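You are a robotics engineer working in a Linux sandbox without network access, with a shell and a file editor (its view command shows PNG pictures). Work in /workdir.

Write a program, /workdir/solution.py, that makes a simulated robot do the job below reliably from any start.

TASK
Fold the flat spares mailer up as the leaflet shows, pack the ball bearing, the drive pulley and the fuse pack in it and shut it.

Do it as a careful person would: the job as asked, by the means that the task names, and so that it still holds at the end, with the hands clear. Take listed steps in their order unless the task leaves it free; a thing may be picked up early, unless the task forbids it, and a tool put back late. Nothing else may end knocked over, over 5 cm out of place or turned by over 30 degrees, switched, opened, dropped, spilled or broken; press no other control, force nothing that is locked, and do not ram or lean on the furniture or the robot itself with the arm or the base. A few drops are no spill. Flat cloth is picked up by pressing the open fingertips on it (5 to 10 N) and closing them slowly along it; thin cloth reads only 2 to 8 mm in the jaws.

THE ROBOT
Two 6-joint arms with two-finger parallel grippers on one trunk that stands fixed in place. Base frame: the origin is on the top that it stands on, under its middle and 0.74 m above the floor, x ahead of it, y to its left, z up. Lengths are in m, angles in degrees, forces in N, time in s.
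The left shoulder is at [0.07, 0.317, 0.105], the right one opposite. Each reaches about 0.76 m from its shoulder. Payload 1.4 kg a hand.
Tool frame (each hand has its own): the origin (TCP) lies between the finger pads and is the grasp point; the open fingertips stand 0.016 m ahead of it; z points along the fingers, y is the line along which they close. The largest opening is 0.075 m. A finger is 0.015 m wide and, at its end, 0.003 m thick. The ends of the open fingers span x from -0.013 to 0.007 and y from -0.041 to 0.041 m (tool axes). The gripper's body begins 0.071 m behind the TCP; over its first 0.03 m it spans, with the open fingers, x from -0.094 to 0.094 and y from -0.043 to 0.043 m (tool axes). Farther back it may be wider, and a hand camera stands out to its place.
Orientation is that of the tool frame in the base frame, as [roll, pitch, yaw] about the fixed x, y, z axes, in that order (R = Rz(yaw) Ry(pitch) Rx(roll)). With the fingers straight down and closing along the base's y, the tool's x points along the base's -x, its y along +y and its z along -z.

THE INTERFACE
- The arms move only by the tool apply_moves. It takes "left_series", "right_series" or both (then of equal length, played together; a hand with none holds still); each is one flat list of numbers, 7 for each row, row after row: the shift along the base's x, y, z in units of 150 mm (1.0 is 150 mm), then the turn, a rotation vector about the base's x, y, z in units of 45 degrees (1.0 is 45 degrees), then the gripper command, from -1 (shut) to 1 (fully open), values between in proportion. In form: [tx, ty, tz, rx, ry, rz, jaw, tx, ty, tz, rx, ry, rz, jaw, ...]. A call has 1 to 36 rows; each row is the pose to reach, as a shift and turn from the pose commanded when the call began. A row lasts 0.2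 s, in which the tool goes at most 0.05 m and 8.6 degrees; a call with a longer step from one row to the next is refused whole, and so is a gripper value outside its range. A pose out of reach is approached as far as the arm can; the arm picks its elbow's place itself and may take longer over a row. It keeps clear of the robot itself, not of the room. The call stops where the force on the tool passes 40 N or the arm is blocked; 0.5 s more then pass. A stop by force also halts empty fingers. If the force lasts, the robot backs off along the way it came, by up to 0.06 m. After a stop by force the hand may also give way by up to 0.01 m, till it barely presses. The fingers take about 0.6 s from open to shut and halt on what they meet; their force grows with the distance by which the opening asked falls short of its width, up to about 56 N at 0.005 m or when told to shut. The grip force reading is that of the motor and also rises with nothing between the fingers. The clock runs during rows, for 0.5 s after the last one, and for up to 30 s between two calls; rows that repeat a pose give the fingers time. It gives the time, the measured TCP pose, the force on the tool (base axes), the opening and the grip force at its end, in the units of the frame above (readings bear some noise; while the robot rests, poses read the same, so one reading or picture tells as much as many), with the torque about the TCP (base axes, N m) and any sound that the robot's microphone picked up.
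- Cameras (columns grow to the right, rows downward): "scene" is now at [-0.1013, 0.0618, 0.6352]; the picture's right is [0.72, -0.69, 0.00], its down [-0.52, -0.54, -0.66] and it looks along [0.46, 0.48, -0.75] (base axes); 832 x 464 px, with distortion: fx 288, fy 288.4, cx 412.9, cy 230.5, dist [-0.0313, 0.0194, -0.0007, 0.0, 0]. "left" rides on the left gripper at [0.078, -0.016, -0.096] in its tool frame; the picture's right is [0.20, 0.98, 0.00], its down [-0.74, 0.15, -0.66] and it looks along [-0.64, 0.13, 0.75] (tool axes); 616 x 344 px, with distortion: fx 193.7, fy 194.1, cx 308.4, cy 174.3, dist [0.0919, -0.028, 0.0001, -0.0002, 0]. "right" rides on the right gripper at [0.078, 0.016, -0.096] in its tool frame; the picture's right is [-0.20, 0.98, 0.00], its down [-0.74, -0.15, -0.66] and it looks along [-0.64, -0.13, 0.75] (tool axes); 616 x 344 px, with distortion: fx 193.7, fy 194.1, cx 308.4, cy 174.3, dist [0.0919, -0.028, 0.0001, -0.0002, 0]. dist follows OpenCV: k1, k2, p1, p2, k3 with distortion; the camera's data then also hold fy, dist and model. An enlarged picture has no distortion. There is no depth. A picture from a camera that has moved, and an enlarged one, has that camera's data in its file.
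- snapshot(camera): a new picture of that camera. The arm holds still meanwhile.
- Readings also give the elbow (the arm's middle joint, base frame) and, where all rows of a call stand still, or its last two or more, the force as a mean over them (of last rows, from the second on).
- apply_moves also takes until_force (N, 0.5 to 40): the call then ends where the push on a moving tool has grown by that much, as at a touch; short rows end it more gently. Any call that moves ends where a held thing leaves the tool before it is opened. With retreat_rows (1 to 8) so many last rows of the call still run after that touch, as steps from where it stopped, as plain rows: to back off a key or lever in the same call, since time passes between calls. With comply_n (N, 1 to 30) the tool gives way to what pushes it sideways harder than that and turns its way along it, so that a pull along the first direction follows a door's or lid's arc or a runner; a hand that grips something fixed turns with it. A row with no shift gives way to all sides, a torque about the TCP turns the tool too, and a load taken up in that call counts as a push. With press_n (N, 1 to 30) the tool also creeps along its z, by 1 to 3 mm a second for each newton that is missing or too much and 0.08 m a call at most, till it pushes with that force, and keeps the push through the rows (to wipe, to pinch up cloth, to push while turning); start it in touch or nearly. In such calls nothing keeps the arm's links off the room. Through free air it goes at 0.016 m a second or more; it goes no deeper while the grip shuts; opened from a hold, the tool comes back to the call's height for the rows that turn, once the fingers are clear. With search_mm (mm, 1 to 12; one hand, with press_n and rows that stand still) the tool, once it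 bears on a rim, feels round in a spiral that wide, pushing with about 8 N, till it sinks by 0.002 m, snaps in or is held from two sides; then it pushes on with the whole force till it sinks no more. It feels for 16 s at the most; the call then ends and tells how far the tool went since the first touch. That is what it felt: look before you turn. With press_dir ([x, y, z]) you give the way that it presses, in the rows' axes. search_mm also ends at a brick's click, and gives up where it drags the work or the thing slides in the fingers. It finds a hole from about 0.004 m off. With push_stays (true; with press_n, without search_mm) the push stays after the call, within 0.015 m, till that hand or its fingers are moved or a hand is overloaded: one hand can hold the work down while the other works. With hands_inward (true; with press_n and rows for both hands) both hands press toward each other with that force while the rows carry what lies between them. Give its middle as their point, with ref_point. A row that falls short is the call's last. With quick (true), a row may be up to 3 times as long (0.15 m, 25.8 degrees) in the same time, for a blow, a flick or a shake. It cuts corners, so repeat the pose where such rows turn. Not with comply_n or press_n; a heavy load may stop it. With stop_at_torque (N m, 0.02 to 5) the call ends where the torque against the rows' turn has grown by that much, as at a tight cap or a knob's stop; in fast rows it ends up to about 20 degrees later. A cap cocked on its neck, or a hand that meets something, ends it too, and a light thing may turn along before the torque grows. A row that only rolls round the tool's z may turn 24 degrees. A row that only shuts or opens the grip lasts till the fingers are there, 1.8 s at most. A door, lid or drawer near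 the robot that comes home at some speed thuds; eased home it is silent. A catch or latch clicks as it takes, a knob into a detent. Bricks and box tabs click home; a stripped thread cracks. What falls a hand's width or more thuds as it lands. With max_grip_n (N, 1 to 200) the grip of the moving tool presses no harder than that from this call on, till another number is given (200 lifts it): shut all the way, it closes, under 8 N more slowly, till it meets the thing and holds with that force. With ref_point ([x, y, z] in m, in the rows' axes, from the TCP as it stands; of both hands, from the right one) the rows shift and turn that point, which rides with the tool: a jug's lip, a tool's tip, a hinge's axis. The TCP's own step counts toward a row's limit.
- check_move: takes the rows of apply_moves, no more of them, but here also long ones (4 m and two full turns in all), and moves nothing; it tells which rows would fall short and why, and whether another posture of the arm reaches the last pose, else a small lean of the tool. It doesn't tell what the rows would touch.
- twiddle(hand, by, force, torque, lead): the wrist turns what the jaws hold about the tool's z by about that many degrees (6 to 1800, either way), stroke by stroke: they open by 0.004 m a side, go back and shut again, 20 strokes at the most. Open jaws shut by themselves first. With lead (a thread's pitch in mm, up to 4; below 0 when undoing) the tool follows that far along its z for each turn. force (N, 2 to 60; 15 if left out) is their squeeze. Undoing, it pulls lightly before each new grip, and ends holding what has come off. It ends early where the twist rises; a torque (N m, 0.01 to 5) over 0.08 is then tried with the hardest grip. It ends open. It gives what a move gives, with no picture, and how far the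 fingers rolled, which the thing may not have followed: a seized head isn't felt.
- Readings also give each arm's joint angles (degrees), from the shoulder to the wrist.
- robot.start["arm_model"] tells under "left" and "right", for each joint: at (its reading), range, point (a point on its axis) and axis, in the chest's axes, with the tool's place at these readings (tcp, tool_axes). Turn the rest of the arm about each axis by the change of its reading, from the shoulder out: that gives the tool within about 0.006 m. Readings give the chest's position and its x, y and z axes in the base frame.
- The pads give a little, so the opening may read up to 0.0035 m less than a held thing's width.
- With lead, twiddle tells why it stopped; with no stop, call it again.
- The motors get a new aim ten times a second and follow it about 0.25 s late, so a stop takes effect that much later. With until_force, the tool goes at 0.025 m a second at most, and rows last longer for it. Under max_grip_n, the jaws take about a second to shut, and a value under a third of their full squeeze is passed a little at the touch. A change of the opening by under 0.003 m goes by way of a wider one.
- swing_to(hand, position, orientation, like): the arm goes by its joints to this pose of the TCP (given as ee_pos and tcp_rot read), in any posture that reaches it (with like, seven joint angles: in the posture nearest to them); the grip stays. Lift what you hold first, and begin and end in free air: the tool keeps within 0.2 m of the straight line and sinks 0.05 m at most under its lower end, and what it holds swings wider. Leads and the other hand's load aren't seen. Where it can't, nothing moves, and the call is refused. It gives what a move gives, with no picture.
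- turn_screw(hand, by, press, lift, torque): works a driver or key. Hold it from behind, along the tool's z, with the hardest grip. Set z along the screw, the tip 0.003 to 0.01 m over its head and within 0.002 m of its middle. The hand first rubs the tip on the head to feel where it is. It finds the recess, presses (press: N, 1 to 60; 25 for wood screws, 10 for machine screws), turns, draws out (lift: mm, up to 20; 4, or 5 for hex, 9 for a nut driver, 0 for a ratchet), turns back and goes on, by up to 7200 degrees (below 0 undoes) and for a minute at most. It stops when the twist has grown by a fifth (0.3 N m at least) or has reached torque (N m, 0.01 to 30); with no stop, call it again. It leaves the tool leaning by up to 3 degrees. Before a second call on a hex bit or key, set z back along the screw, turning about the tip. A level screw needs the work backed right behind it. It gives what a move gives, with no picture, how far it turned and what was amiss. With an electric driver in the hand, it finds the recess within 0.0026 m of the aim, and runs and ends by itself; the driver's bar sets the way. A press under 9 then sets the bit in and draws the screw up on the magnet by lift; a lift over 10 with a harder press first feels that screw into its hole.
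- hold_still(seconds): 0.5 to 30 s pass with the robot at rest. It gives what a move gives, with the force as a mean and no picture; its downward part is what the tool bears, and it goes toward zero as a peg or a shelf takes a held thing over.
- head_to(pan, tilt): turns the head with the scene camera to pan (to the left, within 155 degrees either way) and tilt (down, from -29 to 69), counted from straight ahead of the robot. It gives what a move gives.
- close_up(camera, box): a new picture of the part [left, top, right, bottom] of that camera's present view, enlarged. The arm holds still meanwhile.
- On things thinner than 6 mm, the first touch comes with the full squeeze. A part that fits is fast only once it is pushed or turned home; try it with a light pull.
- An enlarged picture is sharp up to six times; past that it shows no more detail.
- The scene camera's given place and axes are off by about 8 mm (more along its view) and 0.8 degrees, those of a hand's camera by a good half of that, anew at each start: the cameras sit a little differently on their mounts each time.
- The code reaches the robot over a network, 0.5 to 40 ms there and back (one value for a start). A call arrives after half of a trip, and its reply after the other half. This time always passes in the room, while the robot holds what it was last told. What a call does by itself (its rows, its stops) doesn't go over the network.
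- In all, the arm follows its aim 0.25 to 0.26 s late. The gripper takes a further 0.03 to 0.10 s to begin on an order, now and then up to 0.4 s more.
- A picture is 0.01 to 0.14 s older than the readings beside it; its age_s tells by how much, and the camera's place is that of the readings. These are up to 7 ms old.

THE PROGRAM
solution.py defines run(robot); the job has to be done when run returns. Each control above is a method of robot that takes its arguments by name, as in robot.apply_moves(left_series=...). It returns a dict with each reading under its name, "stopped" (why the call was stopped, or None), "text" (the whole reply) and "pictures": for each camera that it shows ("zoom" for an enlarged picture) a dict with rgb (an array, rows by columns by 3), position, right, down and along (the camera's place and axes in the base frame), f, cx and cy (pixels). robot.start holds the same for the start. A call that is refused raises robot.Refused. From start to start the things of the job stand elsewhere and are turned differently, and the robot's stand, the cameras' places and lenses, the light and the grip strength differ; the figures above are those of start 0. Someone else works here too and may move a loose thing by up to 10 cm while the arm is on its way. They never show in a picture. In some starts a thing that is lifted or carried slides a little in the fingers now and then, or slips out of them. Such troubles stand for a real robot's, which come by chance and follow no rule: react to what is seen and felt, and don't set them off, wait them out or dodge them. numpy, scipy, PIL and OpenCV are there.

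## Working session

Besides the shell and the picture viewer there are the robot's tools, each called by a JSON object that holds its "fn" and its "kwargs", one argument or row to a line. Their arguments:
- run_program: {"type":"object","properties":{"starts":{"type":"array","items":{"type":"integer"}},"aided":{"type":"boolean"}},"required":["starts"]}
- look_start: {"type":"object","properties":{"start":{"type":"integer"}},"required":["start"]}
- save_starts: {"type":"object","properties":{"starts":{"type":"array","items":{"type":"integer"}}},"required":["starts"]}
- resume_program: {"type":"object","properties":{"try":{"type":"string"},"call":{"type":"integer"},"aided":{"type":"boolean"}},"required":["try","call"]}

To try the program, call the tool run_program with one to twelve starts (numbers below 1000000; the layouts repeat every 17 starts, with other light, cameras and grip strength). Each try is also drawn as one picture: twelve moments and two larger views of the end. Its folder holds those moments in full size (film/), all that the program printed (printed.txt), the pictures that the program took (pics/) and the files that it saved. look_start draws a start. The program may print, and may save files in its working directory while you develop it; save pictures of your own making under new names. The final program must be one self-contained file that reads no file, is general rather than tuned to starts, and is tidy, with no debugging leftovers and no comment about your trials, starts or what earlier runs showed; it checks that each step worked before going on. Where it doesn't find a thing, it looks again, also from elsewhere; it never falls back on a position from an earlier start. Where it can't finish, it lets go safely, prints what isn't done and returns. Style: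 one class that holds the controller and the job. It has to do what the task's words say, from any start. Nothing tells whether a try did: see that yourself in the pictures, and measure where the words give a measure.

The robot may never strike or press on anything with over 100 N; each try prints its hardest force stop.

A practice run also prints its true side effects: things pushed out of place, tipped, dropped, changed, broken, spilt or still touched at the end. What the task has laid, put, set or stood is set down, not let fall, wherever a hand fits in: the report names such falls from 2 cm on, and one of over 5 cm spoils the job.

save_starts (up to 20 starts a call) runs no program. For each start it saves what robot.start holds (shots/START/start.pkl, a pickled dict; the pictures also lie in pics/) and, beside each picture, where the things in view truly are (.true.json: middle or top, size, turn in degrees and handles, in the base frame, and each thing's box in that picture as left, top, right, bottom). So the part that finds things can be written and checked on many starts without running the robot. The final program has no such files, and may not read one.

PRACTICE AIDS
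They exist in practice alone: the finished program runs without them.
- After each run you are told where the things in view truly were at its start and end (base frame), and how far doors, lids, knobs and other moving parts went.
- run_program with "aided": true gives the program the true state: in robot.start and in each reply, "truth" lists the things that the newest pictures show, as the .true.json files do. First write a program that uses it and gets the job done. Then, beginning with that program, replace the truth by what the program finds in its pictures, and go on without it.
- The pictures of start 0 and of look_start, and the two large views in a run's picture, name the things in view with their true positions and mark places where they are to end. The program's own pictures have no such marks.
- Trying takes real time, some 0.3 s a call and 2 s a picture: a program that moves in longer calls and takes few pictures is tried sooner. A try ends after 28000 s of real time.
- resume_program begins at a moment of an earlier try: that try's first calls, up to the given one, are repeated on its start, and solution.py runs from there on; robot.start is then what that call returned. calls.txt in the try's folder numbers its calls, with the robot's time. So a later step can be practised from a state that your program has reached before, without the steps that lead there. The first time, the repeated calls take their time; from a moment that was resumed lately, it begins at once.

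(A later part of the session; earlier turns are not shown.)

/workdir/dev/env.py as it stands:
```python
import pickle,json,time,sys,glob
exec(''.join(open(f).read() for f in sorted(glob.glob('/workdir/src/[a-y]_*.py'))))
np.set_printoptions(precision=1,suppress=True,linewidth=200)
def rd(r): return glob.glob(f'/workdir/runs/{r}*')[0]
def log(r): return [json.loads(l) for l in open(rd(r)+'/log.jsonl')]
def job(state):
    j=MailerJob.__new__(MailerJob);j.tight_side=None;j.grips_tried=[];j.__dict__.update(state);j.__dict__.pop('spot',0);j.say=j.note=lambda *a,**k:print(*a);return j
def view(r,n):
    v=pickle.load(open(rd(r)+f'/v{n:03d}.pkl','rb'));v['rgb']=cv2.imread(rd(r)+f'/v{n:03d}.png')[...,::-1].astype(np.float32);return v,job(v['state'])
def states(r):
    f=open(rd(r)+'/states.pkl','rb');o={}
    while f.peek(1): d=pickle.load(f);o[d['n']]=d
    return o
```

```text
truly, at the start (base frame, m): flat spares mailer middle [0.254, 0.2, 0.002], turned 94.0 degrees; ball bearing middle [0.405, 0.453, 0.009], turned 162.0 degrees; flat spares mailer inside top [0.252, 0.199, 0.003], turned 94.0 degrees; drive pulley middle [0.432, -0.058, 0.009], turned 132.0 degrees; fuse pack middle [0.292, 0.459, 0.009], turned -107.0 degrees; leaflet middle [0.094, 0.65, 0.133], turned 77.0 degrees; flat spares mailer right side middle [0.245, 0.315, 0.002], turned to 0.0 degrees (shut 90.0, open 0.0); flat spares mailer right back ear middle [0.153, 0.308, 0.002], turned to 0.0 degrees (shut 90.0, open 0.0); flat spares mailer right front ear middle [0.34, 0.322, 0.002], turned to -0.0 degrees (shut 90.0, open 0.0); flat spares mailer right lid wing middle [0.062, 0.291, 0.002], turned to 0.0 degrees (shut 90.0, open 0.0); flat spares mailer left front ear middle [0.357, 0.091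, 0.002], turned to -0.0 degrees (shut 90.0, open 0.0); flat spares mailer left side middle [0.262, 0.084, 0.002], turned to 0.0 degrees (shut 90.0, open 0.0); flat spares mailer back wall middle [0.161, 0.193, 0.002], turned to -0.0 degrees (shut 90.0, open 0.0)
truly, at the end (base frame, m): flat spares mailer middle [0.289, 0.01, 0.002], turned -93.0 degrees; ball bearing middle [0.274, 0.049, 0.012], turned 40.0 degrees; flat spares mailer inside top [0.29, 0.01, 0.003], turned -93.0 degrees; drive pulley middle [0.272, -0.031, 0.012], turned -149.0 degrees; fuse pack middle [0.321, 0.006, 0.012], turned 86.0 degrees; flat spares mailer left side middle [0.294, 0.102, 0.026], turned to 89.8 degrees (shut 90.0, open 0.0); flat spares mailer left lid wing middle [0.298, 0.097, 0.028], turned to 90.2 degrees (shut 90.0, open 0.0); flat spares mailer right side middle [0.283, -0.081, 0.026], turned to 89.8 degrees (shut 90.0, open 0.0); flat spares mailer left front ear middle [0.226, 0.076, 0.026], turned to 89.6 degrees (shut 90.0, open 0.0); flat spares mailer right lid wing middle [0.289, -0.077, 0.028], turned to 90.4 degrees (shut 90.0, open 0.0); flat spares mailer left back ear middle [0.358, 0.071, 0.026], turned to 89.5 degrees (shut 90.0, open 0.0); flat spares mailer right front ear middle [0.219, -0.048, 0.026], turned to 89.6 degrees (shut 90.0, open 0.0); flat spares mailer right back ear middle [0.351, -0.058, 0.026], turned to 89.5 degrees (shut 90.0, open 0.0); flat spares mailer wall top middle [0.223, 0.014, 0.049], turned to 91.2 degrees (shut 90.0, open 0.0); flat spares mailer lid middle [0.296, 0.01, 0.046], turned to 95.3 degrees (shut 90.0, open 0.0); flat spares mailer inner wall middle [0.226, 0.014, 0.026], turned to 87.9 degrees (shut 90.0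, open 0.0)
truly, parts that move: flat spares mailer right side turns from 90 (shut) to 0 (open) degrees: 0 at the start, 0 to 147.4 on the way, 89.8 at the end; flat spares mailer right back ear turns from 90 (shut) to 0 (open) degrees: 0 at the start, -30.9 to 156.1 on the way, 89.5 at the end; flat spares mailer right front ear turns from 90 (shut) to 0 (open) degrees: -0 at the start, -31 to 159 on the way, 89.6 at the end; flat spares mailer right lid wing turns from 90 (shut) to 0 (open) degrees: 0 at the start, 0 to 152.5 on the way, 90.4 at the end; flat spares mailer left front ear turns from 90 (shut) to 0 (open) degrees: -0 at the start, -48.9 to 157.9 on the way, 89.6 at the end; flat spares mailer left side turns from 90 (shut) to 0 (open) degrees: 0 at the start, 0 to 152 on the way, 89.8 at the end; flat spares mailer back wall turns from 90 (shut) to 0 (open) degrees: -0 at the start, -0.9 to 87.6 on the way, 87.6 at the end; flat spares mailer left back ear turns from 90 (shut) to 0 (open) degrees: 0 at the start, -48.8 to 156.2 on the way, 89.5 at the end
The mailer is folded, packed and shut.

start 1057: the program ran to its end; ended at 1188 s after 551 calls; force stops 0; side effects: none; picture: runs/099_start1057/film.png
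truly, at the start (base frame, m): flat spares mailer middle [0.251, -0.016, 0.002], turned 106.0 degrees; ball bearing middle [0.285, 0.24, 0.009], turned 78.0 degrees; flat spares mailer inside top [0.25, -0.017, 0.003], turned 106.0 degrees; drive pulley middle [0.282, -0.204, 0.009], turned -61.0 degrees; fuse pack middle [0.197, 0.356, 0.009], turned -122.0 degrees; flat spares mailer right front ear middle [0.31, 0.121, 0.002], turned to -0.0 degrees (shut 90.0, open 0.0); flat spares mailer left front ear middle [0.375, -0.101, 0.002], turned to -0.0 degrees (shut 90.0, open 0.0); flat spares mailer left side middle [0.283, -0.127, 0.002], turned to 0.0 degrees (shut 90.0, open 0.0); flat spares mailer left back ear middle [0.194, -0.153, 0.002], turned to 0.0 degrees (shut 90.0, open 0.0); flat spares mailer right side middle [0.219, 0.095, 0.002], turned to 0.0 degrees (shut 90.0, open 0.0); flat spares mailer inner wall middle [0.393, 0.025, 0.002], turned to -0.0 degrees (shut 90.0, open 0.0); flat spares mailer wall top middle [0.367, 0.017, 0.002], turned to -0.0 degrees (shut 90.0, open 0.0); flat spares mailer front wall middle [0.341, 0.01, 0.002], turned to -0.0 degrees (shut 90.0, open 0.0); flat spares mailer left lid wing middle [0.104, -0.168, 0.002], turned to 0.0 degrees (shut 90.0, open 0.0); flat spares mailer back wall middle [0.162, -0.042, 0.002], turned to -0.0 degrees (shut 90.0, open 0.0); flat spares mailer right back ear middle [0.13, 0.069, 0.002], turned to 0.0 degrees (shut 90.0, open 0.0)
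truly, at the end (base frame, m): flat spares mailer middle [0.288, 0.024, 0.002], turned -92.0 degrees; ball bearing middle [0.273, 0.064, 0.012], turned 95.0 degrees; flat spares mailer inside top [0.289, 0.024, 0.003], turned -92.0 degrees; drive pulley middle [0.271, -0.016, 0.012], turned -22.0 degrees; fuse pack middle [0.323, 0.023, 0.012], turned 88.0 degrees; flat spares mailer left side middle [0.291, 0.116, 0.026], turned to 89.8 degrees (shut 90.0, open 0.0); flat spares mailer left lid wing middle [0.296, 0.111, 0.028], turned to 89.9 degrees (shut 90.0, open 0.0); flat spares mailer right side middle [0.284, -0.067, 0.026], turned to 89.8 degrees (shut 90.0, open 0.0); flat spares mailer right lid wing middle [0.289, -0.063, 0.028], turned to 90.3 degrees (shut 90.0, open 0.0); flat spares mailer left back ear middle [0.356, 0.086, 0.026], turned to 89.4 degrees (shut 90.0, open 0.0); flat spares mailer right front ear middle [0.219, -0.035, 0.026], turned to 89.6 degrees (shut 90.0, open 0.0); flat spares mailer wall top middle [0.222, 0.027, 0.049], turned to 92.5 degrees (shut 90.0, open 0.0); flat spares mailer right back ear middle [0.351, -0.043, 0.026], turned to 89.4 degrees (shut 90.0, open 0.0); flat spares mailer lid middle [0.295, 0.024, 0.046], turned to 95.4 degrees (shut 90.0, open 0.0); flat spares mailer inner wall middle [0.225, 0.027, 0.026], turned to 86.7 degrees (shut 90.0, open 0.0); flat spares mailer lid flap middle [0.23, 0.027, 0.023], turned to 84.3 degrees (shut 90.0, open 0.0)
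truly, parts that move: flat spares mailer right front ear turns from 90 (shut) to 0 (open) degrees: -0 at the start, -43.1 to 158.9 on the way, 89.6 at the end; flat spares mailer left front ear turns from 90 (shut) to 0 (open) degrees: -0 at the start, -33.3 to 158.6 on the way, 89.6 at the end; flat spares mailer left side turns from 90 (shut) to 0 (open) degrees: 0 at the start, 0 to 147.9 on the way, 89.8 at the end; flat spares mailer left back ear turns from 90 (shut) to 0 (open) degrees: 0 at the start, -33.2 to 155.4 on the way, 89.4 at the end; flat spares mailer right side turns from 90 (shut) to 0 (open) degrees: 0 at the start, 0 to 150.4 on the way, 89.8 at the end; flat spares mailer inner wall turns from 90 (shut) to 0 (open) degrees: -0 at the start, -0 to 139.2 on the way, 86.7 at the end; flat spares mailer wall top turns from 90 (shut) to 0 (open) degrees: -0 at the start, -0.2 to 94.7 on the way, 92.5 at the end; flat spares mailer front wall turns from 90 (shut) to 0 (open) degrees: -0 at the start, -0.2 to 90.7 on the way, 89.4 at the end
The mailer is folded, packed and shut.

start 1058: the program ran to its end; ended at 1145 s after 512 calls; force stops 0; side effects: none; picture: runs/099_start1058/film.png
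truly, at the start (base frame, m): flat spares mailer middle [0.258, 0.089, 0.002], turned -12.0 degrees; ball bearing middle [0.223, 0.487, 0.009], turned 112.0 degrees; flat spares mailer inside top [0.258, 0.09, 0.003], turned -12.0 degrees; drive pulley middle [0.384, -0.153, 0.009], turned -179.0 degrees; fuse pack middle [0.193, 0.609, 0.009], turned 1.0 degrees; flat spares mailer right lid wing middle [0.398, 0.248, 0.002], turned to 0.0 degrees (shut 90.0, open 0.0); flat spares mailer lid flap middle [0.312, 0.348, 0.002], turned to 0.0 degrees (shut 90.0, open 0.0); flat spares mailer lid middle [0.295, 0.266, 0.002], turned to -0.0 degrees (shut 90.0, open 0.0); flat spares mailer right back ear middle [0.39, 0.156, 0.002], turned to 0.0 degrees (shut 90.0, open 0.0); flat spares mailer back wall middle [0.277, 0.18, 0.002], turned to -0.0 degrees (shut 90.0, open 0.0); flat spares mailer left lid wing middle [0.193, 0.29, 0.002], turned to 0.0 degrees (shut 90.0, open 0.0); flat spares mailer right side middle [0.371, 0.065, 0.002], turned to 0.0 degrees (shut 90.0, open 0.0); flat spares mailer left back ear middle [0.164, 0.203, 0.002], turned to 0.0 degrees (shut 90.0, open 0.0); flat spares mailer right front ear middle [0.352, -0.028, 0.002], turned to -0.0 degrees (shut 90.0, open 0.0); flat spares mailer inner wall middle [0.228, -0.056, 0.002], turned to 0.0 degrees (shut 90.0, open 0.0); flat spares mailer left side middle [0.145, 0.112, 0.002], turned to 0.0 degrees (shut 90.0, open 0.0)
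truly, at the end (base frame, m): flat spares mailer middle [0.289, 0.023, 0.002], turned -92.0 degrees; ball bearing middle [0.271, 0.065, 0.012], turned 69.0 degrees; flat spares mailer inside top [0.291, 0.023, 0.003], turned -92.0 degrees; drive pulley middle [0.273, -0.014, 0.012], turned -2.0 degrees; fuse pack middle [0.322, 0.024, 0.012], turned -92.0 degrees; flat spares mailer left side middle [0.293, 0.115, 0.026], turned to 89.8 degrees (shut 90.0, open 0.0); flat spares mailer left lid wing middle [0.298, 0.111, 0.028], turned to 87.8 degrees (shut 90.0, open 0.0); flat spares mailer left back ear middle [0.358, 0.085, 0.026], turned to 89.4 degrees (shut 90.0, open 0.0); flat spares mailer right side middle [0.286, -0.068, 0.026], turned to 89.9 degrees (shut 90.0, open 0.0); flat spares mailer right lid wing middle [0.291, -0.064, 0.028], turned to 89.4 degrees (shut 90.0, open 0.0); flat spares mailer wall top middle [0.223, 0.026, 0.05], turned to 90.9 degrees (shut 90.0, open 0.0); flat spares mailer lid middle [0.296, 0.023, 0.046], turned to 95.4 degrees (shut 90.0, open 0.0); flat spares mailer right front ear middle [0.221, -0.037, 0.026], turned to 89.6 degrees (shut 90.0, open 0.0); flat spares mailer inner wall middle [0.227, 0.026, 0.026], turned to 88.2 degrees (shut 90.0, open 0.0); flat spares mailer lid flap middle [0.232, 0.025, 0.023], turned to 84.3 degrees (shut 90.0, open 0.0); flat spares mailer front wall middle [0.22, 0.026, 0.026], turned to 89.4 degrees (shut 90.0, open 0.0)
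truly, parts that move: flat spares mailer right lid wing turns from 90 (shut) to 0 (open) degrees: 0 at the start, 0 to 151.2 on the way, 89.4 at the end; flat spares mailer lid flap turns from 90 (shut) to 0 (open) degrees: 0 at the start, -4.2 to 124.8 on the way, 84.3 at the end; flat spares mailer lid turns from 90 (shut) to 0 (open) degrees: -0 at the start, -1.5 to 95.4 on the way, 95.4 at the end; flat spares mailer right back ear turns from 90 (shut) to 0 (open) degrees: 0 at the start, -47.6 to 156.5 on the way, 92 at the end; flat spares mailer back wall turns from 90 (shut) to 0 (open) degrees: -0 at the start, -1 to 87.5 on the way, 87.5 at the end; flat spares mailer left lid wing turns from 90 (shut) to 0 (open) degrees: 0 at the start, 0 to 150.5 on the way, 87.8 at the end; flat spares mailer right side turns from 90 (shut) to 0 (open) degrees: 0 at the start, 0 to 151.6 on the way, 89.9 at the end; flat spares mailer left back ear turns from 90 (shut) to 0 (open) degrees: 0 at the start, -28.4 to 155.6 on the way, 89.4 at the end
The mailer is folded, packed and shut.

start 1059: the program ran to its end; ended at 1260 s after 539 calls; force stops 0; side effects: none; picture: runs/099_start1059/film.png
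truly, at the start (base frame, m): flat spares mailer middle [0.223, 0.298, 0.002], turned 98.0 degrees; ball bearing middle [0.293, 0.485, 0.009], turned -24.0 degrees; flat spares mailer inside top [0.222, 0.298, 0.003], turned 98.0 degrees; drive pulley middle [0.34, 0.026, 0.009], turned 76.0 degrees; fuse pack middle [0.4, 0.509, 0.009], turned 132.0 degrees; leaflet middle [0.048, 0.646, 0.133], turned 94.0 degrees; flat spares mailer right side middle [0.208, 0.412, 0.002], turned to 0.0 degrees (shut 90.0, open 0.0); flat spares mailer right front ear middle [0.302, 0.425, 0.002], turned to -0.0 degrees (shut 90.0, open 0.0); flat spares mailer right back ear middle [0.116, 0.4, 0.002], turned to 0.0 degrees (shut 90.0, open 0.0); flat spares mailer right lid wing middle [0.027, 0.377, 0.002], turned to 0.0 degrees (shut 90.0, open 0.0); flat spares mailer front wall middle [0.316, 0.31, 0.002], turned to -0.0 degrees (shut 90.0, open 0.0); flat spares mailer back wall middle [0.131, 0.285, 0.002], turned to -0.0 degrees (shut 90.0, open 0.0); flat spares mailer wall top middle [0.343, 0.314, 0.002], turned to -0.0 degrees (shut 90.0, open 0.0); flat spares mailer inner wall middle [0.369, 0.318, 0.002], turned to -0.0 degrees (shut 90.0, open 0.0); flat spares mailer lid middle [0.044, 0.274, 0.002], turned to -0.0 degrees (shut 90.0, open 0.0); flat spares mailer lid flap middle [-0.039, 0.262, 0.002], turned to 0.0 degrees (shut 90.0, open 0.0)
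truly, at the end (base frame, m): flat spares mailer middle [0.286, 0.017, 0.002], turned -93.0 degrees; ball bearing middle [0.272, 0.059, 0.012], turned -68.0 degrees; flat spares mailer inside top [0.288, 0.016, 0.003], turned -93.0 degrees; drive pulley middle [0.27, -0.02, 0.012], turned 11.0 degrees; fuse pack middle [0.318, 0.017, 0.012], turned -94.0 degrees; flat spares mailer left side middle [0.291, 0.108, 0.026], turned to 89.8 degrees (shut 90.0, open 0.0); flat spares mailer left lid wing middle [0.296, 0.104, 0.028], turned to 88.2 degrees (shut 90.0, open 0.0); flat spares mailer right side middle [0.281, -0.075, 0.026], turned to 89.9 degrees (shut 90.0, open 0.0); flat spares mailer right lid wing middle [0.286, -0.071, 0.028], turned to 90.1 degrees (shut 90.0, open 0.0); flat spares mailer left front ear middle [0.224, 0.083, 0.026], turned to 89.6 degrees (shut 90.0, open 0.0); flat spares mailer left back ear middle [0.356, 0.077, 0.026], turned to 89.5 degrees (shut 90.0, open 0.0); flat spares mailer right front ear middle [0.217, -0.042, 0.026], turned to 89.6 degrees (shut 90.0, open 0.0); flat spares mailer right back ear middle [0.348, -0.052, 0.026], turned to 89.4 degrees (shut 90.0, open 0.0); flat spares mailer wall top middle [0.22, 0.02, 0.05], turned to 90.7 degrees (shut 90.0, open 0.0); flat spares mailer lid middle [0.293, 0.016, 0.046], turned to 95.3 degrees (shut 90.0, open 0.0); flat spares mailer inner wall middle [0.224, 0.02, 0.026], turned to 88.4 degrees (shut 90.0, open 0.0)
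truly, parts that move: flat spares mailer right side turns from 90 (shut) to 0 (open) degrees: 0 at the start, 0 to 158.4 on the way, 89.9 at the end; flat spares mailer right front ear turns from 90 (shut) to 0 (open) degrees: -0 at the start, -70.7 to 157.8 on the way, 89.6 at the end; flat spares mailer right back ear turns from 90 (shut) to 0 (open) degrees: 0 at the start, -70.7 to 155.5 on the way, 89.4 at the end; flat spares mailer right lid wing turns from 90 (shut) to 0 (open) degrees: 0 at the start, 0 to 152.5 on the way, 90.1 at the end; flat spares mailer front wall turns from 90 (shut) to 0 (open) degrees: -0 at the start, -2.8 to 90.7 on the way, 89.4 at the end; flat spares mailer back wall turns from 90 (shut) to 0 (open) degrees: -0 at the start, -0.9 to 87.5 on the way, 87.5 at the end; flat spares mailer wall top turns from 90 (shut) to 0 (open) degrees: -0 at the start, -0 to 92.8 on the way, 90.7 at the end; flat spares mailer inner wall turns from 90 (shut) to 0 (open) degrees: -0 at the start, -0 to 138.9 on the way, 88.4 at the end
A step was cut short: the fingers missed the inner wall
The mailer is folded, packed and shut.
```

```bash
cd /workdir; cp -r src /tmp/src_099; cat dev/short.py dev/sheet.py dev/off.py; ls runs/099_start1054 runs/099_start1054/film
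```

```text
exec(open('/workdir/dev/env.py').read())
for d in sorted(glob.glob(f'/workdir/runs/{sys.argv[1]}*')):
    r=d.split('/')[-1];L={l['n']:l for l in log(r)};t=open(d+'/say.txt').read();k=0
    for m in re.finditer(r'>>(\d+) (\w+) hand out of reach.*?row \d+: (.*?); short by ([\d.]+) m and ([\d.]+).*?(?:TROUBLE|FAILED) (\S+)',t,re.S):
        l=L[int(m[1])]['r'];h=m[2];k+=1
        if k<6: print(r[9:],m[1],m[6],h,m[3][-22:],m[4],m[5],(1e3*vec(*l[h+'_ee_pos'])).round(),vec(*l[h+'_tcp_rot']).round(),round(1e3*l[h+'_opening']))
import sys
from PIL import Image, ImageDraw
def sheet(files,out,cols=3,w=640):
    ims=[Image.open(f).convert('RGB') for f in files]
    h=int(w*ims[0].height/ims[0].width)
    rows=(len(ims)+cols-1)//cols
    S=Image.new('RGB',(cols*w,rows*h))
    for i,(im,f) in enumerate(zip(ims,files)):
        im=im.resize((w,h),Image.LANCZOS); ImageDraw.Draw(im).text((3,3),f[-32:],fill=(255,0,0))
        S.paste(im,((i%cols)*w,(i//cols)*h))
    S.save(out)
if __name__=='__main__':
    sheet(sys.argv[4:],sys.argv[1],int(sys.argv[2]),int(sys.argv[3]))
# offline views from a plain run's pics
exec(open('/workdir/dev/env.py').read())
def pv(r,name,err=np.zeros(6)):
    p=json.load(open(rd(r)+f'/pics/{name}.json'))
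    told=frame(1e3*vec(*p['position']),Rotation.from_matrix(np.array([p[k] for k in('right','down','along')]).T).as_matrix())
    return dict(rgb=cv2.imread(rd(r)+f'/pics/{name}.png')[...,::-1].astype(np.float32),told=told,pose=told@nudge(err),focal=vec(p['f'],p.get('fy',p['f'])),centre=vec(p['cx'],p['cy']),dist=p.get('dist',(0,0)))
def blank(r,scene,zoom):
    rough=search_blank(pv(r,scene));view=pv(r,zoom)
    x,_,m=fit_outline(view,lambda x:np.linalg.inv(flat_frame(rough+x[6:]))@view['told']@nudge(x),vec(6,6,10,.6,.6,.6,30,30,6),(24,16,10,6,4,3))
    return x[:6],rough+x[6:]
runs/099_start1054:
calls.txt
film
film.png
pics
printed.txt
solution.py

runs/099_start1054/film:
00_0s.png
01_28s.png
02_69s.png
03_119s.png
04_189s.png
05_275s.png
06_380s.png
07_503s.png
08_636s.png
09_790s.png
10_990s.png
11_1192s.png
```

```bash
cd /workdir && F=""; for d in runs/099_*; do F="$F $(ls $d/pics/*zoom.png | tail -1)"; done; python3 dev/sheet.py /tmp/s.png 4 450 $F; for d in 1013 1015 1053 1055; do echo $d; grep -n swing_to runs/099_start$d/calls.txt | tr '\n' ';' | cut -c1-400; echo; done
```

```text
1013
2:2 3.3 s swing_to;4:4 6.6 s swing_to;50:50 60.1 s swing_to;52:52 64.8 s swing_to;410:410 984.1 s swing_to;412:412 988.6 s swing_to;

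1015
2:2 2.5 s swing_to;4:4 5.9 s swing_to;476:476 1135.6 s swing_to;478:478 1140.2 s swing_to;

1053
2:2 3.3 s swing_to;4:4 6.6 s swing_to;108:108 137.7 s swing_to;110:110 142.3 s swing_to;

1055
2:2 3.3 s swing_to;4:4 6.6 s swing_to;203:203 238.3 s swing_to;205:205 241.6 s swing_to;
```

View /tmp/s.png

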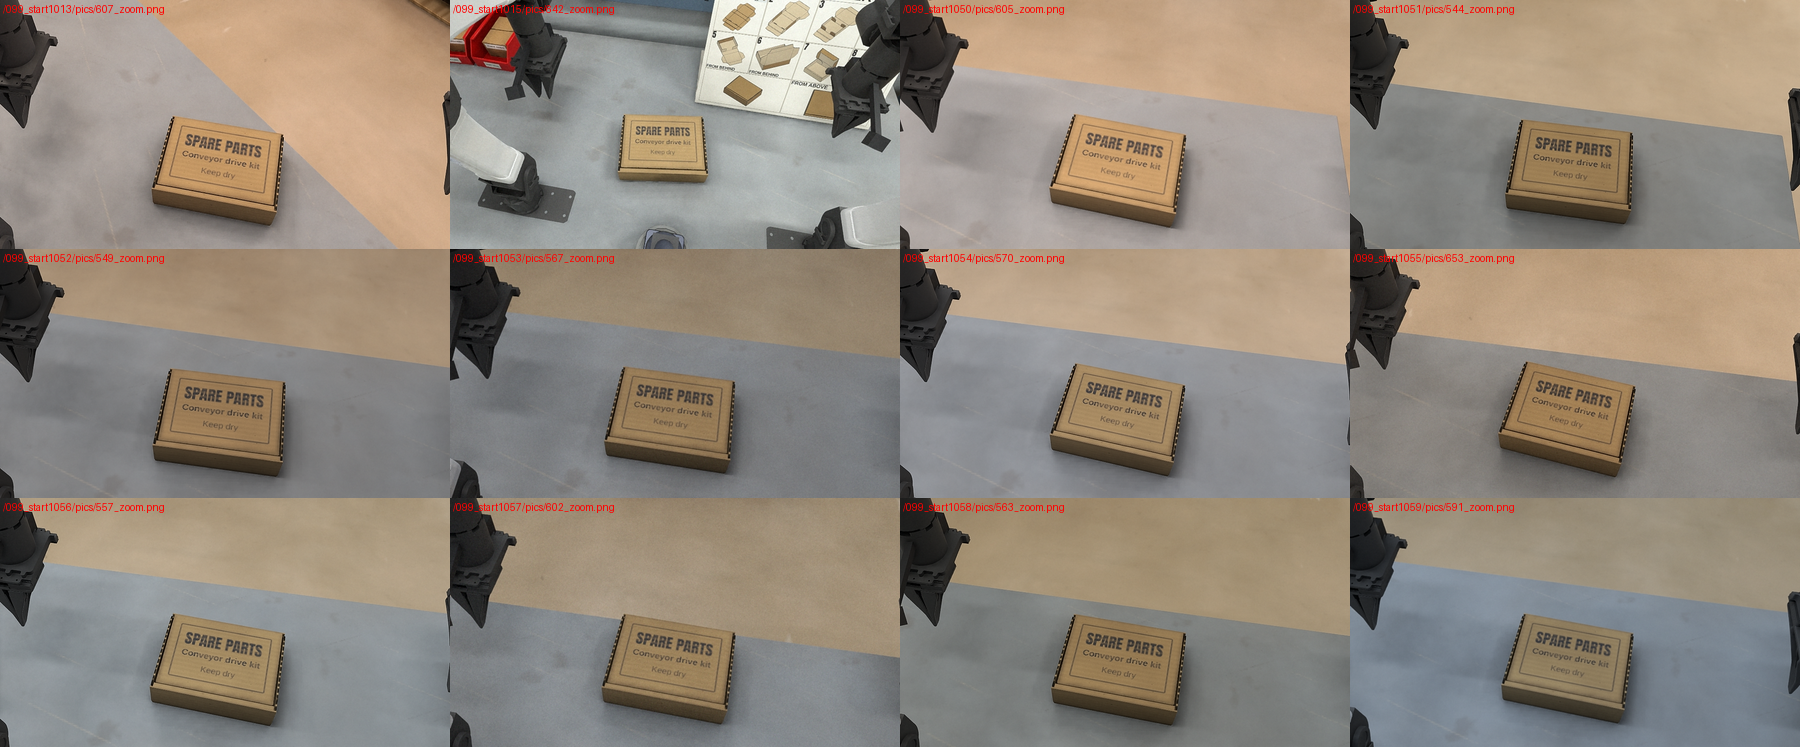

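{"fn": "run_program", "kwargs": {
  "starts": [1060,1061,1062,1063,1064,1065,1066,1074,1081,1082,1083,1100]
}}

```text
start 1060: the program ran to its end; ended at 1222 s after 564 calls; force stops 0; side effects: none; picture: runs/100_start1060/film.png
truly, at the start (base frame, m): flat spares mailer middle [0.229, -0.296, 0.002], turned 169.0 degrees; ball bearing middle [0.02, -0.149, 0.009], turned 140.0 degrees; flat spares mailer inside top [0.228, -0.298, 0.003], turned 169.0 degrees; drive pulley middle [0.343, -0.527, 0.009], turned 26.0 degrees; fuse pack middle [0.253, -0.021, 0.009], turned -166.0 degrees; flat spares mailer left side middle [0.342, -0.318, 0.002], turned to 0.0 degrees (shut 90.0, open 0.0); flat spares mailer left front ear middle [0.36, -0.225, 0.002], turned to -0.0 degrees (shut 90.0, open 0.0); flat spares mailer left back ear middle [0.324, -0.409, 0.002], turned to 0.0 degrees (shut 90.0, open 0.0); flat spares mailer front wall middle [0.247, -0.204, 0.002], turned to -0.0 degrees (shut 90.0, open 0.0); flat spares mailer wall top middle [0.252, -0.178, 0.002], turned to -0.0 degrees (shut 90.0, open 0.0); flat spares mailer inner wall middle [0.257, -0.151, 0.002], turned to 0.0 degrees (shut 90.0, open 0.0); flat spares mailer back wall middle [0.211, -0.388, 0.002], turned to -0.0 degrees (shut 90.0, open 0.0); flat spares mailer left lid wing middle [0.297, -0.497, 0.002], turned to 0.0 degrees (shut 90.0, open 0.0); flat spares mailer lid middle [0.194, -0.474, 0.002], turned to -0.0 degrees (shut 90.0, open 0.0); flat spares mailer right side middle [0.115, -0.274, 0.002], turned to 0.0 degrees (shut 90.0, open 0.0); flat spares mailer right front ear middle [0.134, -0.181, 0.002], turned to -0.0 degrees (shut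 90.0, open 0.0)
truly, at the end (base frame, m): flat spares mailer middle [0.281, 0.012, 0.002], turned -90.0 degrees; flat spares mailer inside top [0.283, 0.012, 0.003], turned -90.0 degrees; flat spares mailer left side middle [0.281, 0.104, 0.026], turned to 89.8 degrees (shut 90.0, open 0.0); flat spares mailer left lid wing middle [0.286, 0.099, 0.028], turned to 90.7 degrees (shut 90.0, open 0.0); flat spares mailer right side middle [0.281, -0.079, 0.026], turned to 89.9 degrees (shut 90.0, open 0.0); flat spares mailer right lid wing middle [0.286, -0.074, 0.028], turned to 90.5 degrees (shut 90.0, open 0.0); flat spares mailer left front ear middle [0.215, 0.075, 0.026], turned to 89.6 degrees (shut 90.0, open 0.0); flat spares mailer left back ear middle [0.347, 0.077, 0.026], turned to 89.4 degrees (shut 90.0, open 0.0); flat spares mailer right front ear middle [0.215, -0.049, 0.026], turned to 89.6 degrees (shut 90.0, open 0.0); flat spares mailer right back ear middle [0.347, -0.052, 0.026], turned to 89.4 degrees (shut 90.0, open 0.0); flat spares mailer lid middle [0.288, 0.012, 0.047], turned to 95.1 degrees (shut 90.0, open 0.0); flat spares mailer wall top middle [0.215, 0.013, 0.049], turned to 92.9 degrees (shut 90.0, open 0.0); flat spares mailer lid flap middle [0.223, 0.013, 0.024], turned to 84.5 degrees (shut 90.0, open 0.0); flat spares mailer inner wall middle [0.219, 0.013, 0.026], turned to 86.2 degrees (shut 90.0, open 0.0); flat spares mailer front wall middle [0.212, 0.013, 0.026], turned to 89.4 degrees (shut 90.0, open 0.0); flat spares mailer back wall middle [0.351, 0.012, 0.026], turned to 87.5 degrees (shut 90.0, open 0.0)
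truly, parts that move: flat spares mailer left side turns from 90 (shut) to 0 (open) degrees: 0 at the start, 0 to 147.4 on the way, 89.8 at the end; flat spares mailer left front ear turns from 90 (shut) to 0 (open) degrees: -0 at the start, -31 to 159.1 on the way, 89.6 at the end; flat spares mailer left back ear turns from 90 (shut) to 0 (open) degrees: 0 at the start, -31 to 155.9 on the way, 89.4 at the end; flat spares mailer front wall turns from 90 (shut) to 0 (open) degrees: -0 at the start, -0 to 90.7 on the way, 89.4 at the end; flat spares mailer wall top turns from 90 (shut) to 0 (open) degrees: -0 at the start, -0.1 to 95 on the way, 92.9 at the end; flat spares mailer inner wall turns from 90 (shut) to 0 (open) degrees: 0 at the start, 0 to 135.5 on the way, 86.2 at the end; flat spares mailer back wall turns from 90 (shut) to 0 (open) degrees: -0 at the start, -0.9 to 87.5 on the way, 87.5 at the end; flat spares mailer left lid wing turns from 90 (shut) to 0 (open) degrees: 0 at the start, -0.1 to 153.8 on the way, 90.7 at the end
A step was cut short: a hand fell short of its path
A step was cut short: stopped in row 4 (right hand): the held thing left the tool; the commanded pose is now the measured one
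The mailer is folded, packed and shut.

start 1061: the program ran to its end; ended at 1198 s after 571 calls; force stops 0; side effects: none; picture: runs/100_start1061/film.png
truly, at the start (base frame, m): flat spares mailer middle [0.305, 0.336, 0.002], turned 90.0 degrees; ball bearing middle [0.342, 0.722, 0.009], turned 133.0 degrees; flat spares mailer inside top [0.303, 0.336, 0.003], turned 90.0 degrees; drive pulley middle [0.376, 0.011, 0.009], turned -78.0 degrees; fuse pack middle [0.233, 0.538, 0.009], turned 0.0 degrees; flat spares mailer front wall middle [0.398, 0.335, 0.002], turned to -0.0 degrees (shut 90.0, open 0.0); flat spares mailer wall top middle [0.425, 0.335, 0.002], turned to -0.0 degrees (shut 90.0, open 0.0); flat spares mailer inner wall middle [0.452, 0.335, 0.002], turned to -0.0 degrees (shut 90.0, open 0.0); flat spares mailer left front ear middle [0.399, 0.219, 0.002], turned to -0.0 degrees (shut 90.0, open 0.0); flat spares mailer left side middle [0.304, 0.22, 0.002], turned to 0.0 degrees (shut 90.0, open 0.0); flat spares mailer right front ear middle [0.4, 0.45, 0.002], turned to -0.0 degrees (shut 90.0, open 0.0); flat spares mailer right side middle [0.306, 0.451, 0.002], turned to 0.0 degrees (shut 90.0, open 0.0); flat spares mailer back wall middle [0.211, 0.336, 0.002], turned to -0.0 degrees (shut 90.0, open 0.0); flat spares mailer left back ear middle [0.211, 0.221, 0.002], turned to 0.0 degrees (shut 90.0, open 0.0); flat spares mailer right back ear middle [0.213, 0.452, 0.002], turned to 0.0 degrees (shut 90.0, open 0.0); flat spares mailer lid middle [0.123, 0.337, 0.002], turned to -0.0 degrees (shut 90.0, open 0.0)
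truly, at the end (base frame, m): flat spares mailer middle [0.279, 0.015, 0.002], turned -92.0 degrees; ball bearing middle [0.263, 0.054, 0.012], turned 97.0 degrees; flat spares mailer inside top [0.28, 0.015, 0.003], turned -92.0 degrees; drive pulley middle [0.267, -0.027, 0.012], turned -138.0 degrees; fuse pack middle [0.309, 0.01, 0.012], turned -87.0 degrees; flat spares mailer left side middle [0.281, 0.106, 0.026], turned to 89.8 degrees (shut 90.0, open 0.0); flat spares mailer left lid wing middle [0.286, 0.101, 0.028], turned to 89.8 degrees (shut 90.0, open 0.0); flat spares mailer right side middle [0.276, -0.077, 0.026], turned to 89.8 degrees (shut 90.0, open 0.0); flat spares mailer right lid wing middle [0.281, -0.073, 0.028], turned to 89.8 degrees (shut 90.0, open 0.0); flat spares mailer left back ear middle [0.347, 0.077, 0.026], turned to 89.4 degrees (shut 90.0, open 0.0); flat spares mailer right front ear middle [0.211, -0.046, 0.026], turned to 89.6 degrees (shut 90.0, open 0.0); flat spares mailer right back ear middle [0.343, -0.052, 0.026], turned to 89.5 degrees (shut 90.0, open 0.0); flat spares mailer wall top middle [0.213, 0.017, 0.05], turned to 90.6 degrees (shut 90.0, open 0.0); flat spares mailer lid middle [0.286, 0.014, 0.046], turned to 95.3 degrees (shut 90.0, open 0.0); flat spares mailer inner wall middle [0.217, 0.016, 0.026], turned to 88.5 degrees (shut 90.0, open 0.0); flat spares mailer lid flap middle [0.221, 0.016, 0.023], turned to 84.3 degrees (shut 90.0, open 0.0)
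truly, parts that move: flat spares mailer front wall turns from 90 (shut) to 0 (open) degrees: -0 at the start, -0 to 90.7 on the way, 89.4 at the end; flat spares mailer wall top turns from 90 (shut) to 0 (open) degrees: -0 at the start, -0.2 to 92.6 on the way, 90.6 at the end; flat spares mailer inner wall turns from 90 (shut) to 0 (open) degrees: -0 at the start, -0 to 138.8 on the way, 88.5 at the end; flat spares mailer left front ear turns from 90 (shut) to 0 (open) degrees: -0 at the start, -39.8 to 158.3 on the way, 89.6 at the end; flat spares mailer left side turns from 90 (shut) to 0 (open) degrees: 0 at the start, 0 to 149.5 on the way, 89.8 at the end; flat spares mailer right front ear turns from 90 (shut) to 0 (open) degrees: -0 at the start, -35 to 158.2 on the way, 89.6 at the end; flat spares mailer right side turns from 90 (shut) to 0 (open) degrees: 0 at the start, 0 to 148.3 on the way, 89.8 at the end; flat spares mailer back wall turns from 90 (shut) to 0 (open) degrees: -0 at the start, -0.8 to 87.6 on the way, 87.6 at the end
A step was cut short: stopped in row 2 (left hand): the held thing left the tool; the commanded pose is now the measured one
The mailer is folded, packed and shut.

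start 1062: the program ran to its end; ended at 1199 s after 561 calls; force stops 0; side effects: none; picture: runs/100_start1062/film.png
truly, at the start (base frame, m): flat spares mailer middle [0.293, 0.279, 0.002], turned 105.0 degrees; ball bearing middle [0.299, 0.454, 0.009], turned 9.0 degrees; flat spares mailer inside top [0.291, 0.279, 0.003], turned 105.0 degrees; drive pulley middle [0.297, 0.049, 0.009], turned -166.0 degrees; fuse pack middle [0.437, 0.499, 0.009], turned 85.0 degrees; leaflet middle [0.051, 0.662, 0.133], turned 89.0 degrees; flat spares mailer right side middle [0.264, 0.391, 0.002], turned to 0.0 degrees (shut 90.0, open 0.0); flat spares mailer right back ear middle [0.174, 0.368, 0.002], turned to 0.0 degrees (shut 90.0, open 0.0); flat spares mailer right front ear middle [0.356, 0.415, 0.002], turned to -0.0 degrees (shut 90.0, open 0.0); flat spares mailer right lid wing middle [0.088, 0.334, 0.002], turned to 0.0 degrees (shut 90.0, open 0.0); flat spares mailer back wall middle [0.203, 0.256, 0.002], turned to -0.0 degrees (shut 90.0, open 0.0); flat spares mailer front wall middle [0.383, 0.303, 0.002], turned to -0.0 degrees (shut 90.0, open 0.0); flat spares mailer wall top middle [0.41, 0.31, 0.002], turned to -0.0 degrees (shut 90.0, open 0.0); flat spares mailer inner wall middle [0.436, 0.317, 0.002], turned to -0.0 degrees (shut 90.0, open 0.0); flat spares mailer lid middle [0.117, 0.234, 0.002], turned to -0.0 degrees (shut 90.0, open 0.0)
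truly, at the end (base frame, m): flat spares mailer middle [0.284, 0.041, 0.002], turned -91.0 degrees; ball bearing middle [0.267, 0.08, 0.012], turned -109.0 degrees; flat spares mailer inside top [0.286, 0.041, 0.003], turned -91.0 degrees; drive pulley middle [0.269, 0.003, 0.012], turned -128.0 degrees; fuse pack middle [0.315, 0.044, 0.012], turned -92.0 degrees; flat spares mailer left side middle [0.287, 0.133, 0.026], turned to 89.8 degrees (shut 90.0, open 0.0); flat spares mailer left lid wing middle [0.292, 0.128, 0.028], turned to 89.3 degrees (shut 90.0, open 0.0); flat spares mailer left back ear middle [0.352, 0.104, 0.026], turned to 89.5 degrees (shut 90.0, open 0.0); flat spares mailer wall top middle [0.218, 0.043, 0.05], turned to 90.1 degrees (shut 90.0, open 0.0); flat spares mailer lid middle [0.291, 0.041, 0.046], turned to 95.3 degrees (shut 90.0, open 0.0); flat spares mailer inner wall middle [0.222, 0.043, 0.026], turned to 89.1 degrees (shut 90.0, open 0.0); flat spares mailer lid flap middle [0.227, 0.043, 0.023], turned to 84.3 degrees (shut 90.0, open 0.0); flat spares mailer front wall middle [0.215, 0.043, 0.026], turned to 89.4 degrees (shut 90.0, open 0.0); flat spares mailer right side middle [0.282, -0.05, 0.026], turned to 90.3 degrees (shut 90.0, open 0.0); flat spares mailer right lid wing middle [0.287, -0.046, 0.028], turned to 89.6 degrees (shut 90.0, open 0.0); flat spares mailer back wall middle [0.354, 0.039, 0.026], turned to 87.5 degrees (shut 90.0, open 0.0)
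truly, parts that move: flat spares mailer right side turns from 90 (shut) to 0 (open) degrees: 0 at the start, 0 to 157.9 on the way, 90.3 at the end; flat spares mailer right back ear turns from 90 (shut) to 0 (open) degrees: 0 at the start, -69.2 to 156.3 on the way, 92.1 at the end; flat spares mailer right front ear turns from 90 (shut) to 0 (open) degrees: -0 at the start, -69.3 to 157.2 on the way, 89.6 at the end; flat spares mailer right lid wing turns from 90 (shut) to 0 (open) degrees: 0 at the start, 0 to 151.2 on the way, 89.6 at the end; flat spares mailer back wall turns from 90 (shut) to 0 (open) degrees: -0 at the start, -0.9 to 87.5 on the way, 87.5 at the end; flat spares mailer front wall turns from 90 (shut) to 0 (open) degrees: -0 at the start, -0 to 90.7 on the way, 89.4 at the end; flat spares mailer wall top turns from 90 (shut) to 0 (open) degrees: -0 at the start, -0.1 to 92.3 on the way, 90.1 at the end; flat spares mailer inner wall turns from 90 (shut) to 0 (open) degrees: -0 at the start, -0 to 139.9 on the way, 89.1 at the end
A step was cut short: the ball bearing has moved
The mailer is folded, packed and shut.

start 1063: the program ran to its end; ended at 1174 s after 523 calls; force stops 0; side effects: none; picture: runs/100_start1063/film.png
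truly, at the start (base frame, m): flat spares mailer middle [0.214, 0.222, 0.002], turned 77.0 degrees; ball bearing middle [0.241, 0.473, 0.009], turned -59.0 degrees; flat spares mailer inside top [0.212, 0.222, 0.003], turned 77.0 degrees; drive pulley middle [0.399, 0.029, 0.009], turned 111.0 degrees; fuse pack middle [0.333, 0.463, 0.009], turned -168.0 degrees; leaflet middle [-0.007, 0.663, 0.133], turned 85.0 degrees; flat spares mailer right back ear middle [0.151, 0.355, 0.002], turned to 0.0 degrees (shut 90.0, open 0.0); flat spares mailer right lid wing middle [0.059, 0.366, 0.002], turned to 0.0 degrees (shut 90.0, open 0.0); flat spares mailer right side middle [0.241, 0.334, 0.002], turned to 0.0 degrees (shut 90.0, open 0.0); flat spares mailer right front ear middle [0.333, 0.312, 0.002], turned to -0.0 degrees (shut 90.0, open 0.0); flat spares mailer back wall middle [0.123, 0.243, 0.002], turned to -0.0 degrees (shut 90.0, open 0.0); flat spares mailer lid middle [0.038, 0.264, 0.002], turned to -0.0 degrees (shut 90.0, open 0.0); flat spares mailer left front ear middle [0.28, 0.087, 0.002], turned to -0.0 degrees (shut 90.0, open 0.0); flat spares mailer lid flap middle [-0.044, 0.283, 0.002], turned to 0.0 degrees (shut 90.0, open 0.0)
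truly, at the end (base frame, m): flat spares mailer middle [0.286, 0.005, 0.002], turned -93.0 degrees; ball bearing middle [0.272, 0.047, 0.012], turned -79.0 degrees; flat spares mailer inside top [0.287, 0.005, 0.003], turned -93.0 degrees; drive pulley middle [0.276, -0.033, 0.012], turned 27.0 degrees; fuse pack middle [0.321, 0.005, 0.012], turned 87.0 degrees; flat spares mailer left side middle [0.29, 0.096, 0.026], turned to 89.8 degrees (shut 90.0, open 0.0); flat spares mailer left lid wing middle [0.295, 0.092, 0.028], turned to 90.1 degrees (shut 90.0, open 0.0); flat spares mailer right side middle [0.281, -0.086, 0.026], turned to 90.1 degrees (shut 90.0, open 0.0); flat spares mailer right lid wing middle [0.287, -0.082, 0.028], turned to 90.5 degrees (shut 90.0, open 0.0); flat spares mailer left back ear middle [0.355, 0.066, 0.026], turned to 89.4 degrees (shut 90.0, open 0.0); flat spares mailer right front ear middle [0.217, -0.054, 0.026], turned to 89.6 degrees (shut 90.0, open 0.0); flat spares mailer right back ear middle [0.348, -0.063, 0.025], turned to 89.4 degrees (shut 90.0, open 0.0); flat spares mailer wall top middle [0.22, 0.008, 0.049], turned to 91.5 degrees (shut 90.0, open 0.0); flat spares mailer lid middle [0.293, 0.005, 0.046], turned to 95.3 degrees (shut 90.0, open 0.0); flat spares mailer inner wall middle [0.224, 0.008, 0.026], turned to 87.7 degrees (shut 90.0, open 0.0); flat spares mailer lid flap middle [0.228, 0.008, 0.024], turned to 84.4 degrees (shut 90.0, open 0.0)
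truly, parts that move: flat spares mailer right back ear turns from 90 (shut) to 0 (open) degrees: 0 at the start, -47.3 to 156 on the way, 89.4 at the end; flat spares mailer right lid wing turns from 90 (shut) to 0 (open) degrees: 0 at the start, 0 to 152.7 on the way, 90.5 at the end; flat spares mailer right side turns from 90 (shut) to 0 (open) degrees: 0 at the start, 0 to 151.6 on the way, 90.1 at the end; flat spares mailer right front ear turns from 90 (shut) to 0 (open) degrees: -0 at the start, -47.4 to 157.9 on the way, 89.6 at the end; flat spares mailer back wall turns from 90 (shut) to 0 (open) degrees: -0 at the start, -0.9 to 87.6 on the way, 87.6 at the end; flat spares mailer lid turns from 90 (shut) to 0 (open) degrees: -0 at the start, -1.5 to 95.4 on the way, 95.3 at the end; flat spares mailer left front ear turns from 90 (shut) to 0 (open) degrees: -0 at the start, -53.2 to 157.3 on the way, 89.6 at the end; flat spares mailer lid flap turns from 90 (shut) to 0 (open) degrees: 0 at the start, -1.9 to 125.6 on the way, 84.4 at the end
The mailer is folded, packed and shut.

start 1064: the program ran to its end; ended at 1112 s after 490 calls; force stops 0; side effects: none; picture: runs/100_start1064/film.png
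truly, at the start (base frame, m): flat spares mailer middle [0.318, 0.157, 0.002], turned 172.0 degrees; ball bearing middle [0.511, 0.312, 0.009], turned -86.0 degrees; flat spares mailer inside top [0.317, 0.155, 0.003], turned 172.0 degrees; drive pulley middle [0.076, -0.081, 0.009], turned -47.0 degrees; fuse pack middle [0.422, 0.434, 0.009], turned -170.0 degrees; flat spares mailer inner wall middle [0.339, 0.303, 0.002], turned to 0.0 degrees (shut 90.0, open 0.0); flat spares mailer wall top middle [0.335, 0.277, 0.002], turned to -0.0 degrees (shut 90.0, open 0.0); flat spares mailer left front ear middle [0.446, 0.234, 0.002], turned to -0.0 degrees (shut 90.0, open 0.0); flat spares mailer front wall middle [0.331, 0.249, 0.002], turned to -0.0 degrees (shut 90.0, open 0.0); flat spares mailer left side middle [0.432, 0.14, 0.002], turned to 0.0 degrees (shut 90.0, open 0.0); flat spares mailer right front ear middle [0.217, 0.268, 0.002], turned to -0.0 degrees (shut 90.0, open 0.0); flat spares mailer lid flap middle [0.279, -0.105, 0.002], turned to 0.0 degrees (shut 90.0, open 0.0); flat spares mailer right side middle [0.203, 0.174, 0.002], turned to 0.0 degrees (shut 90.0, open 0.0); flat spares mailer left back ear middle [0.418, 0.049, 0.002], turned to 0.0 degrees (shut 90.0, open 0.0); flat spares mailer back wall middle [0.304, 0.065, 0.002], turned to -0.0 degrees (shut 90.0, open 0.0); flat spares mailer left lid wing middle [0.395, -0.04, 0.002], turned to 0.0 degrees (shut 90.0, open 0.0)
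truly, at the end (base frame, m): flat spares mailer middle [0.291, 0.01, 0.002], turned -90.0 degrees; ball bearing middle [0.275, 0.046, 0.012], turned 34.0 degrees; flat spares mailer inside top [0.293, 0.01, 0.003], turned -90.0 degrees; drive pulley middle [0.278, -0.032, 0.012], turned -47.0 degrees; fuse pack middle [0.324, 0.008, 0.012], turned 91.0 degrees; flat spares mailer left side middle [0.291, 0.102, 0.026], turned to 89.8 degrees (shut 90.0, open 0.0); flat spares mailer left lid wing middle [0.296, 0.098, 0.028], turned to 89.7 degrees (shut 90.0, open 0.0); flat spares mailer right side middle [0.291, -0.081, 0.026], turned to 90.3 degrees (shut 90.0, open 0.0); flat spares mailer right lid wing middle [0.296, -0.077, 0.028], turned to 90.0 degrees (shut 90.0, open 0.0); flat spares mailer left front ear middle [0.225, 0.073, 0.026], turned to 89.6 degrees (shut 90.0, open 0.0); flat spares mailer left back ear middle [0.357, 0.075, 0.026], turned to 89.4 degrees (shut 90.0, open 0.0); flat spares mailer right front ear middle [0.225, -0.051, 0.025], turned to 89.6 degrees (shut 90.0, open 0.0); flat spares mailer right back ear middle [0.357, -0.054, 0.025], turned to 89.4 degrees (shut 90.0, open 0.0); flat spares mailer lid middle [0.298, 0.01, 0.046], turned to 95.3 degrees (shut 90.0, open 0.0); flat spares mailer wall top middle [0.225, 0.011, 0.049], turned to 91.5 degrees (shut 90.0, open 0.0); flat spares mailer inner wall middle [0.229, 0.011, 0.026], turned to 87.7 degrees (shut 90.0, open 0.0)
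truly, parts that move: flat spares mailer inner wall turns from 90 (shut) to 0 (open) degrees: 0 at the start, 0 to 137 on the way, 87.7 at the end; flat spares mailer wall top turns from 90 (shut) to 0 (open) degrees: -0 at the start, -0.5 to 93.7 on the way, 91.5 at the end; flat spares mailer left front ear turns from 90 (shut) to 0 (open) degrees: -0 at the start, -58.8 to 157.9 on the way, 89.6 at the end; flat spares mailer front wall turns from 90 (shut) to 0 (open) degrees: -0 at the start, -0.4 to 90.7 on the way, 89.4 at the end; flat spares mailer left side turns from 90 (shut) to 0 (open) degrees: 0 at the start, 0 to 154.7 on the way, 89.8 at the end; flat spares mailer right front ear turns from 90 (shut) to 0 (open) degrees: -0 at the start, -27.3 to 158.3 on the way, 89.6 at the end; flat spares mailer lid flap turns from 90 (shut) to 0 (open) degrees: 0 at the start, -4.4 to 125.5 on the way, 84.3 at the end; flat spares mailer right side turns from 90 (shut) to 0 (open) degrees: 0 at the start, 0 to 145.9 on the way, 90.3 at the end
The mailer is folded, packed and shut.

start 1065: the program ran to its end; ended at 1127 s after 547 calls; force stops 0; side effects: none; picture: runs/100_start1065/film.png
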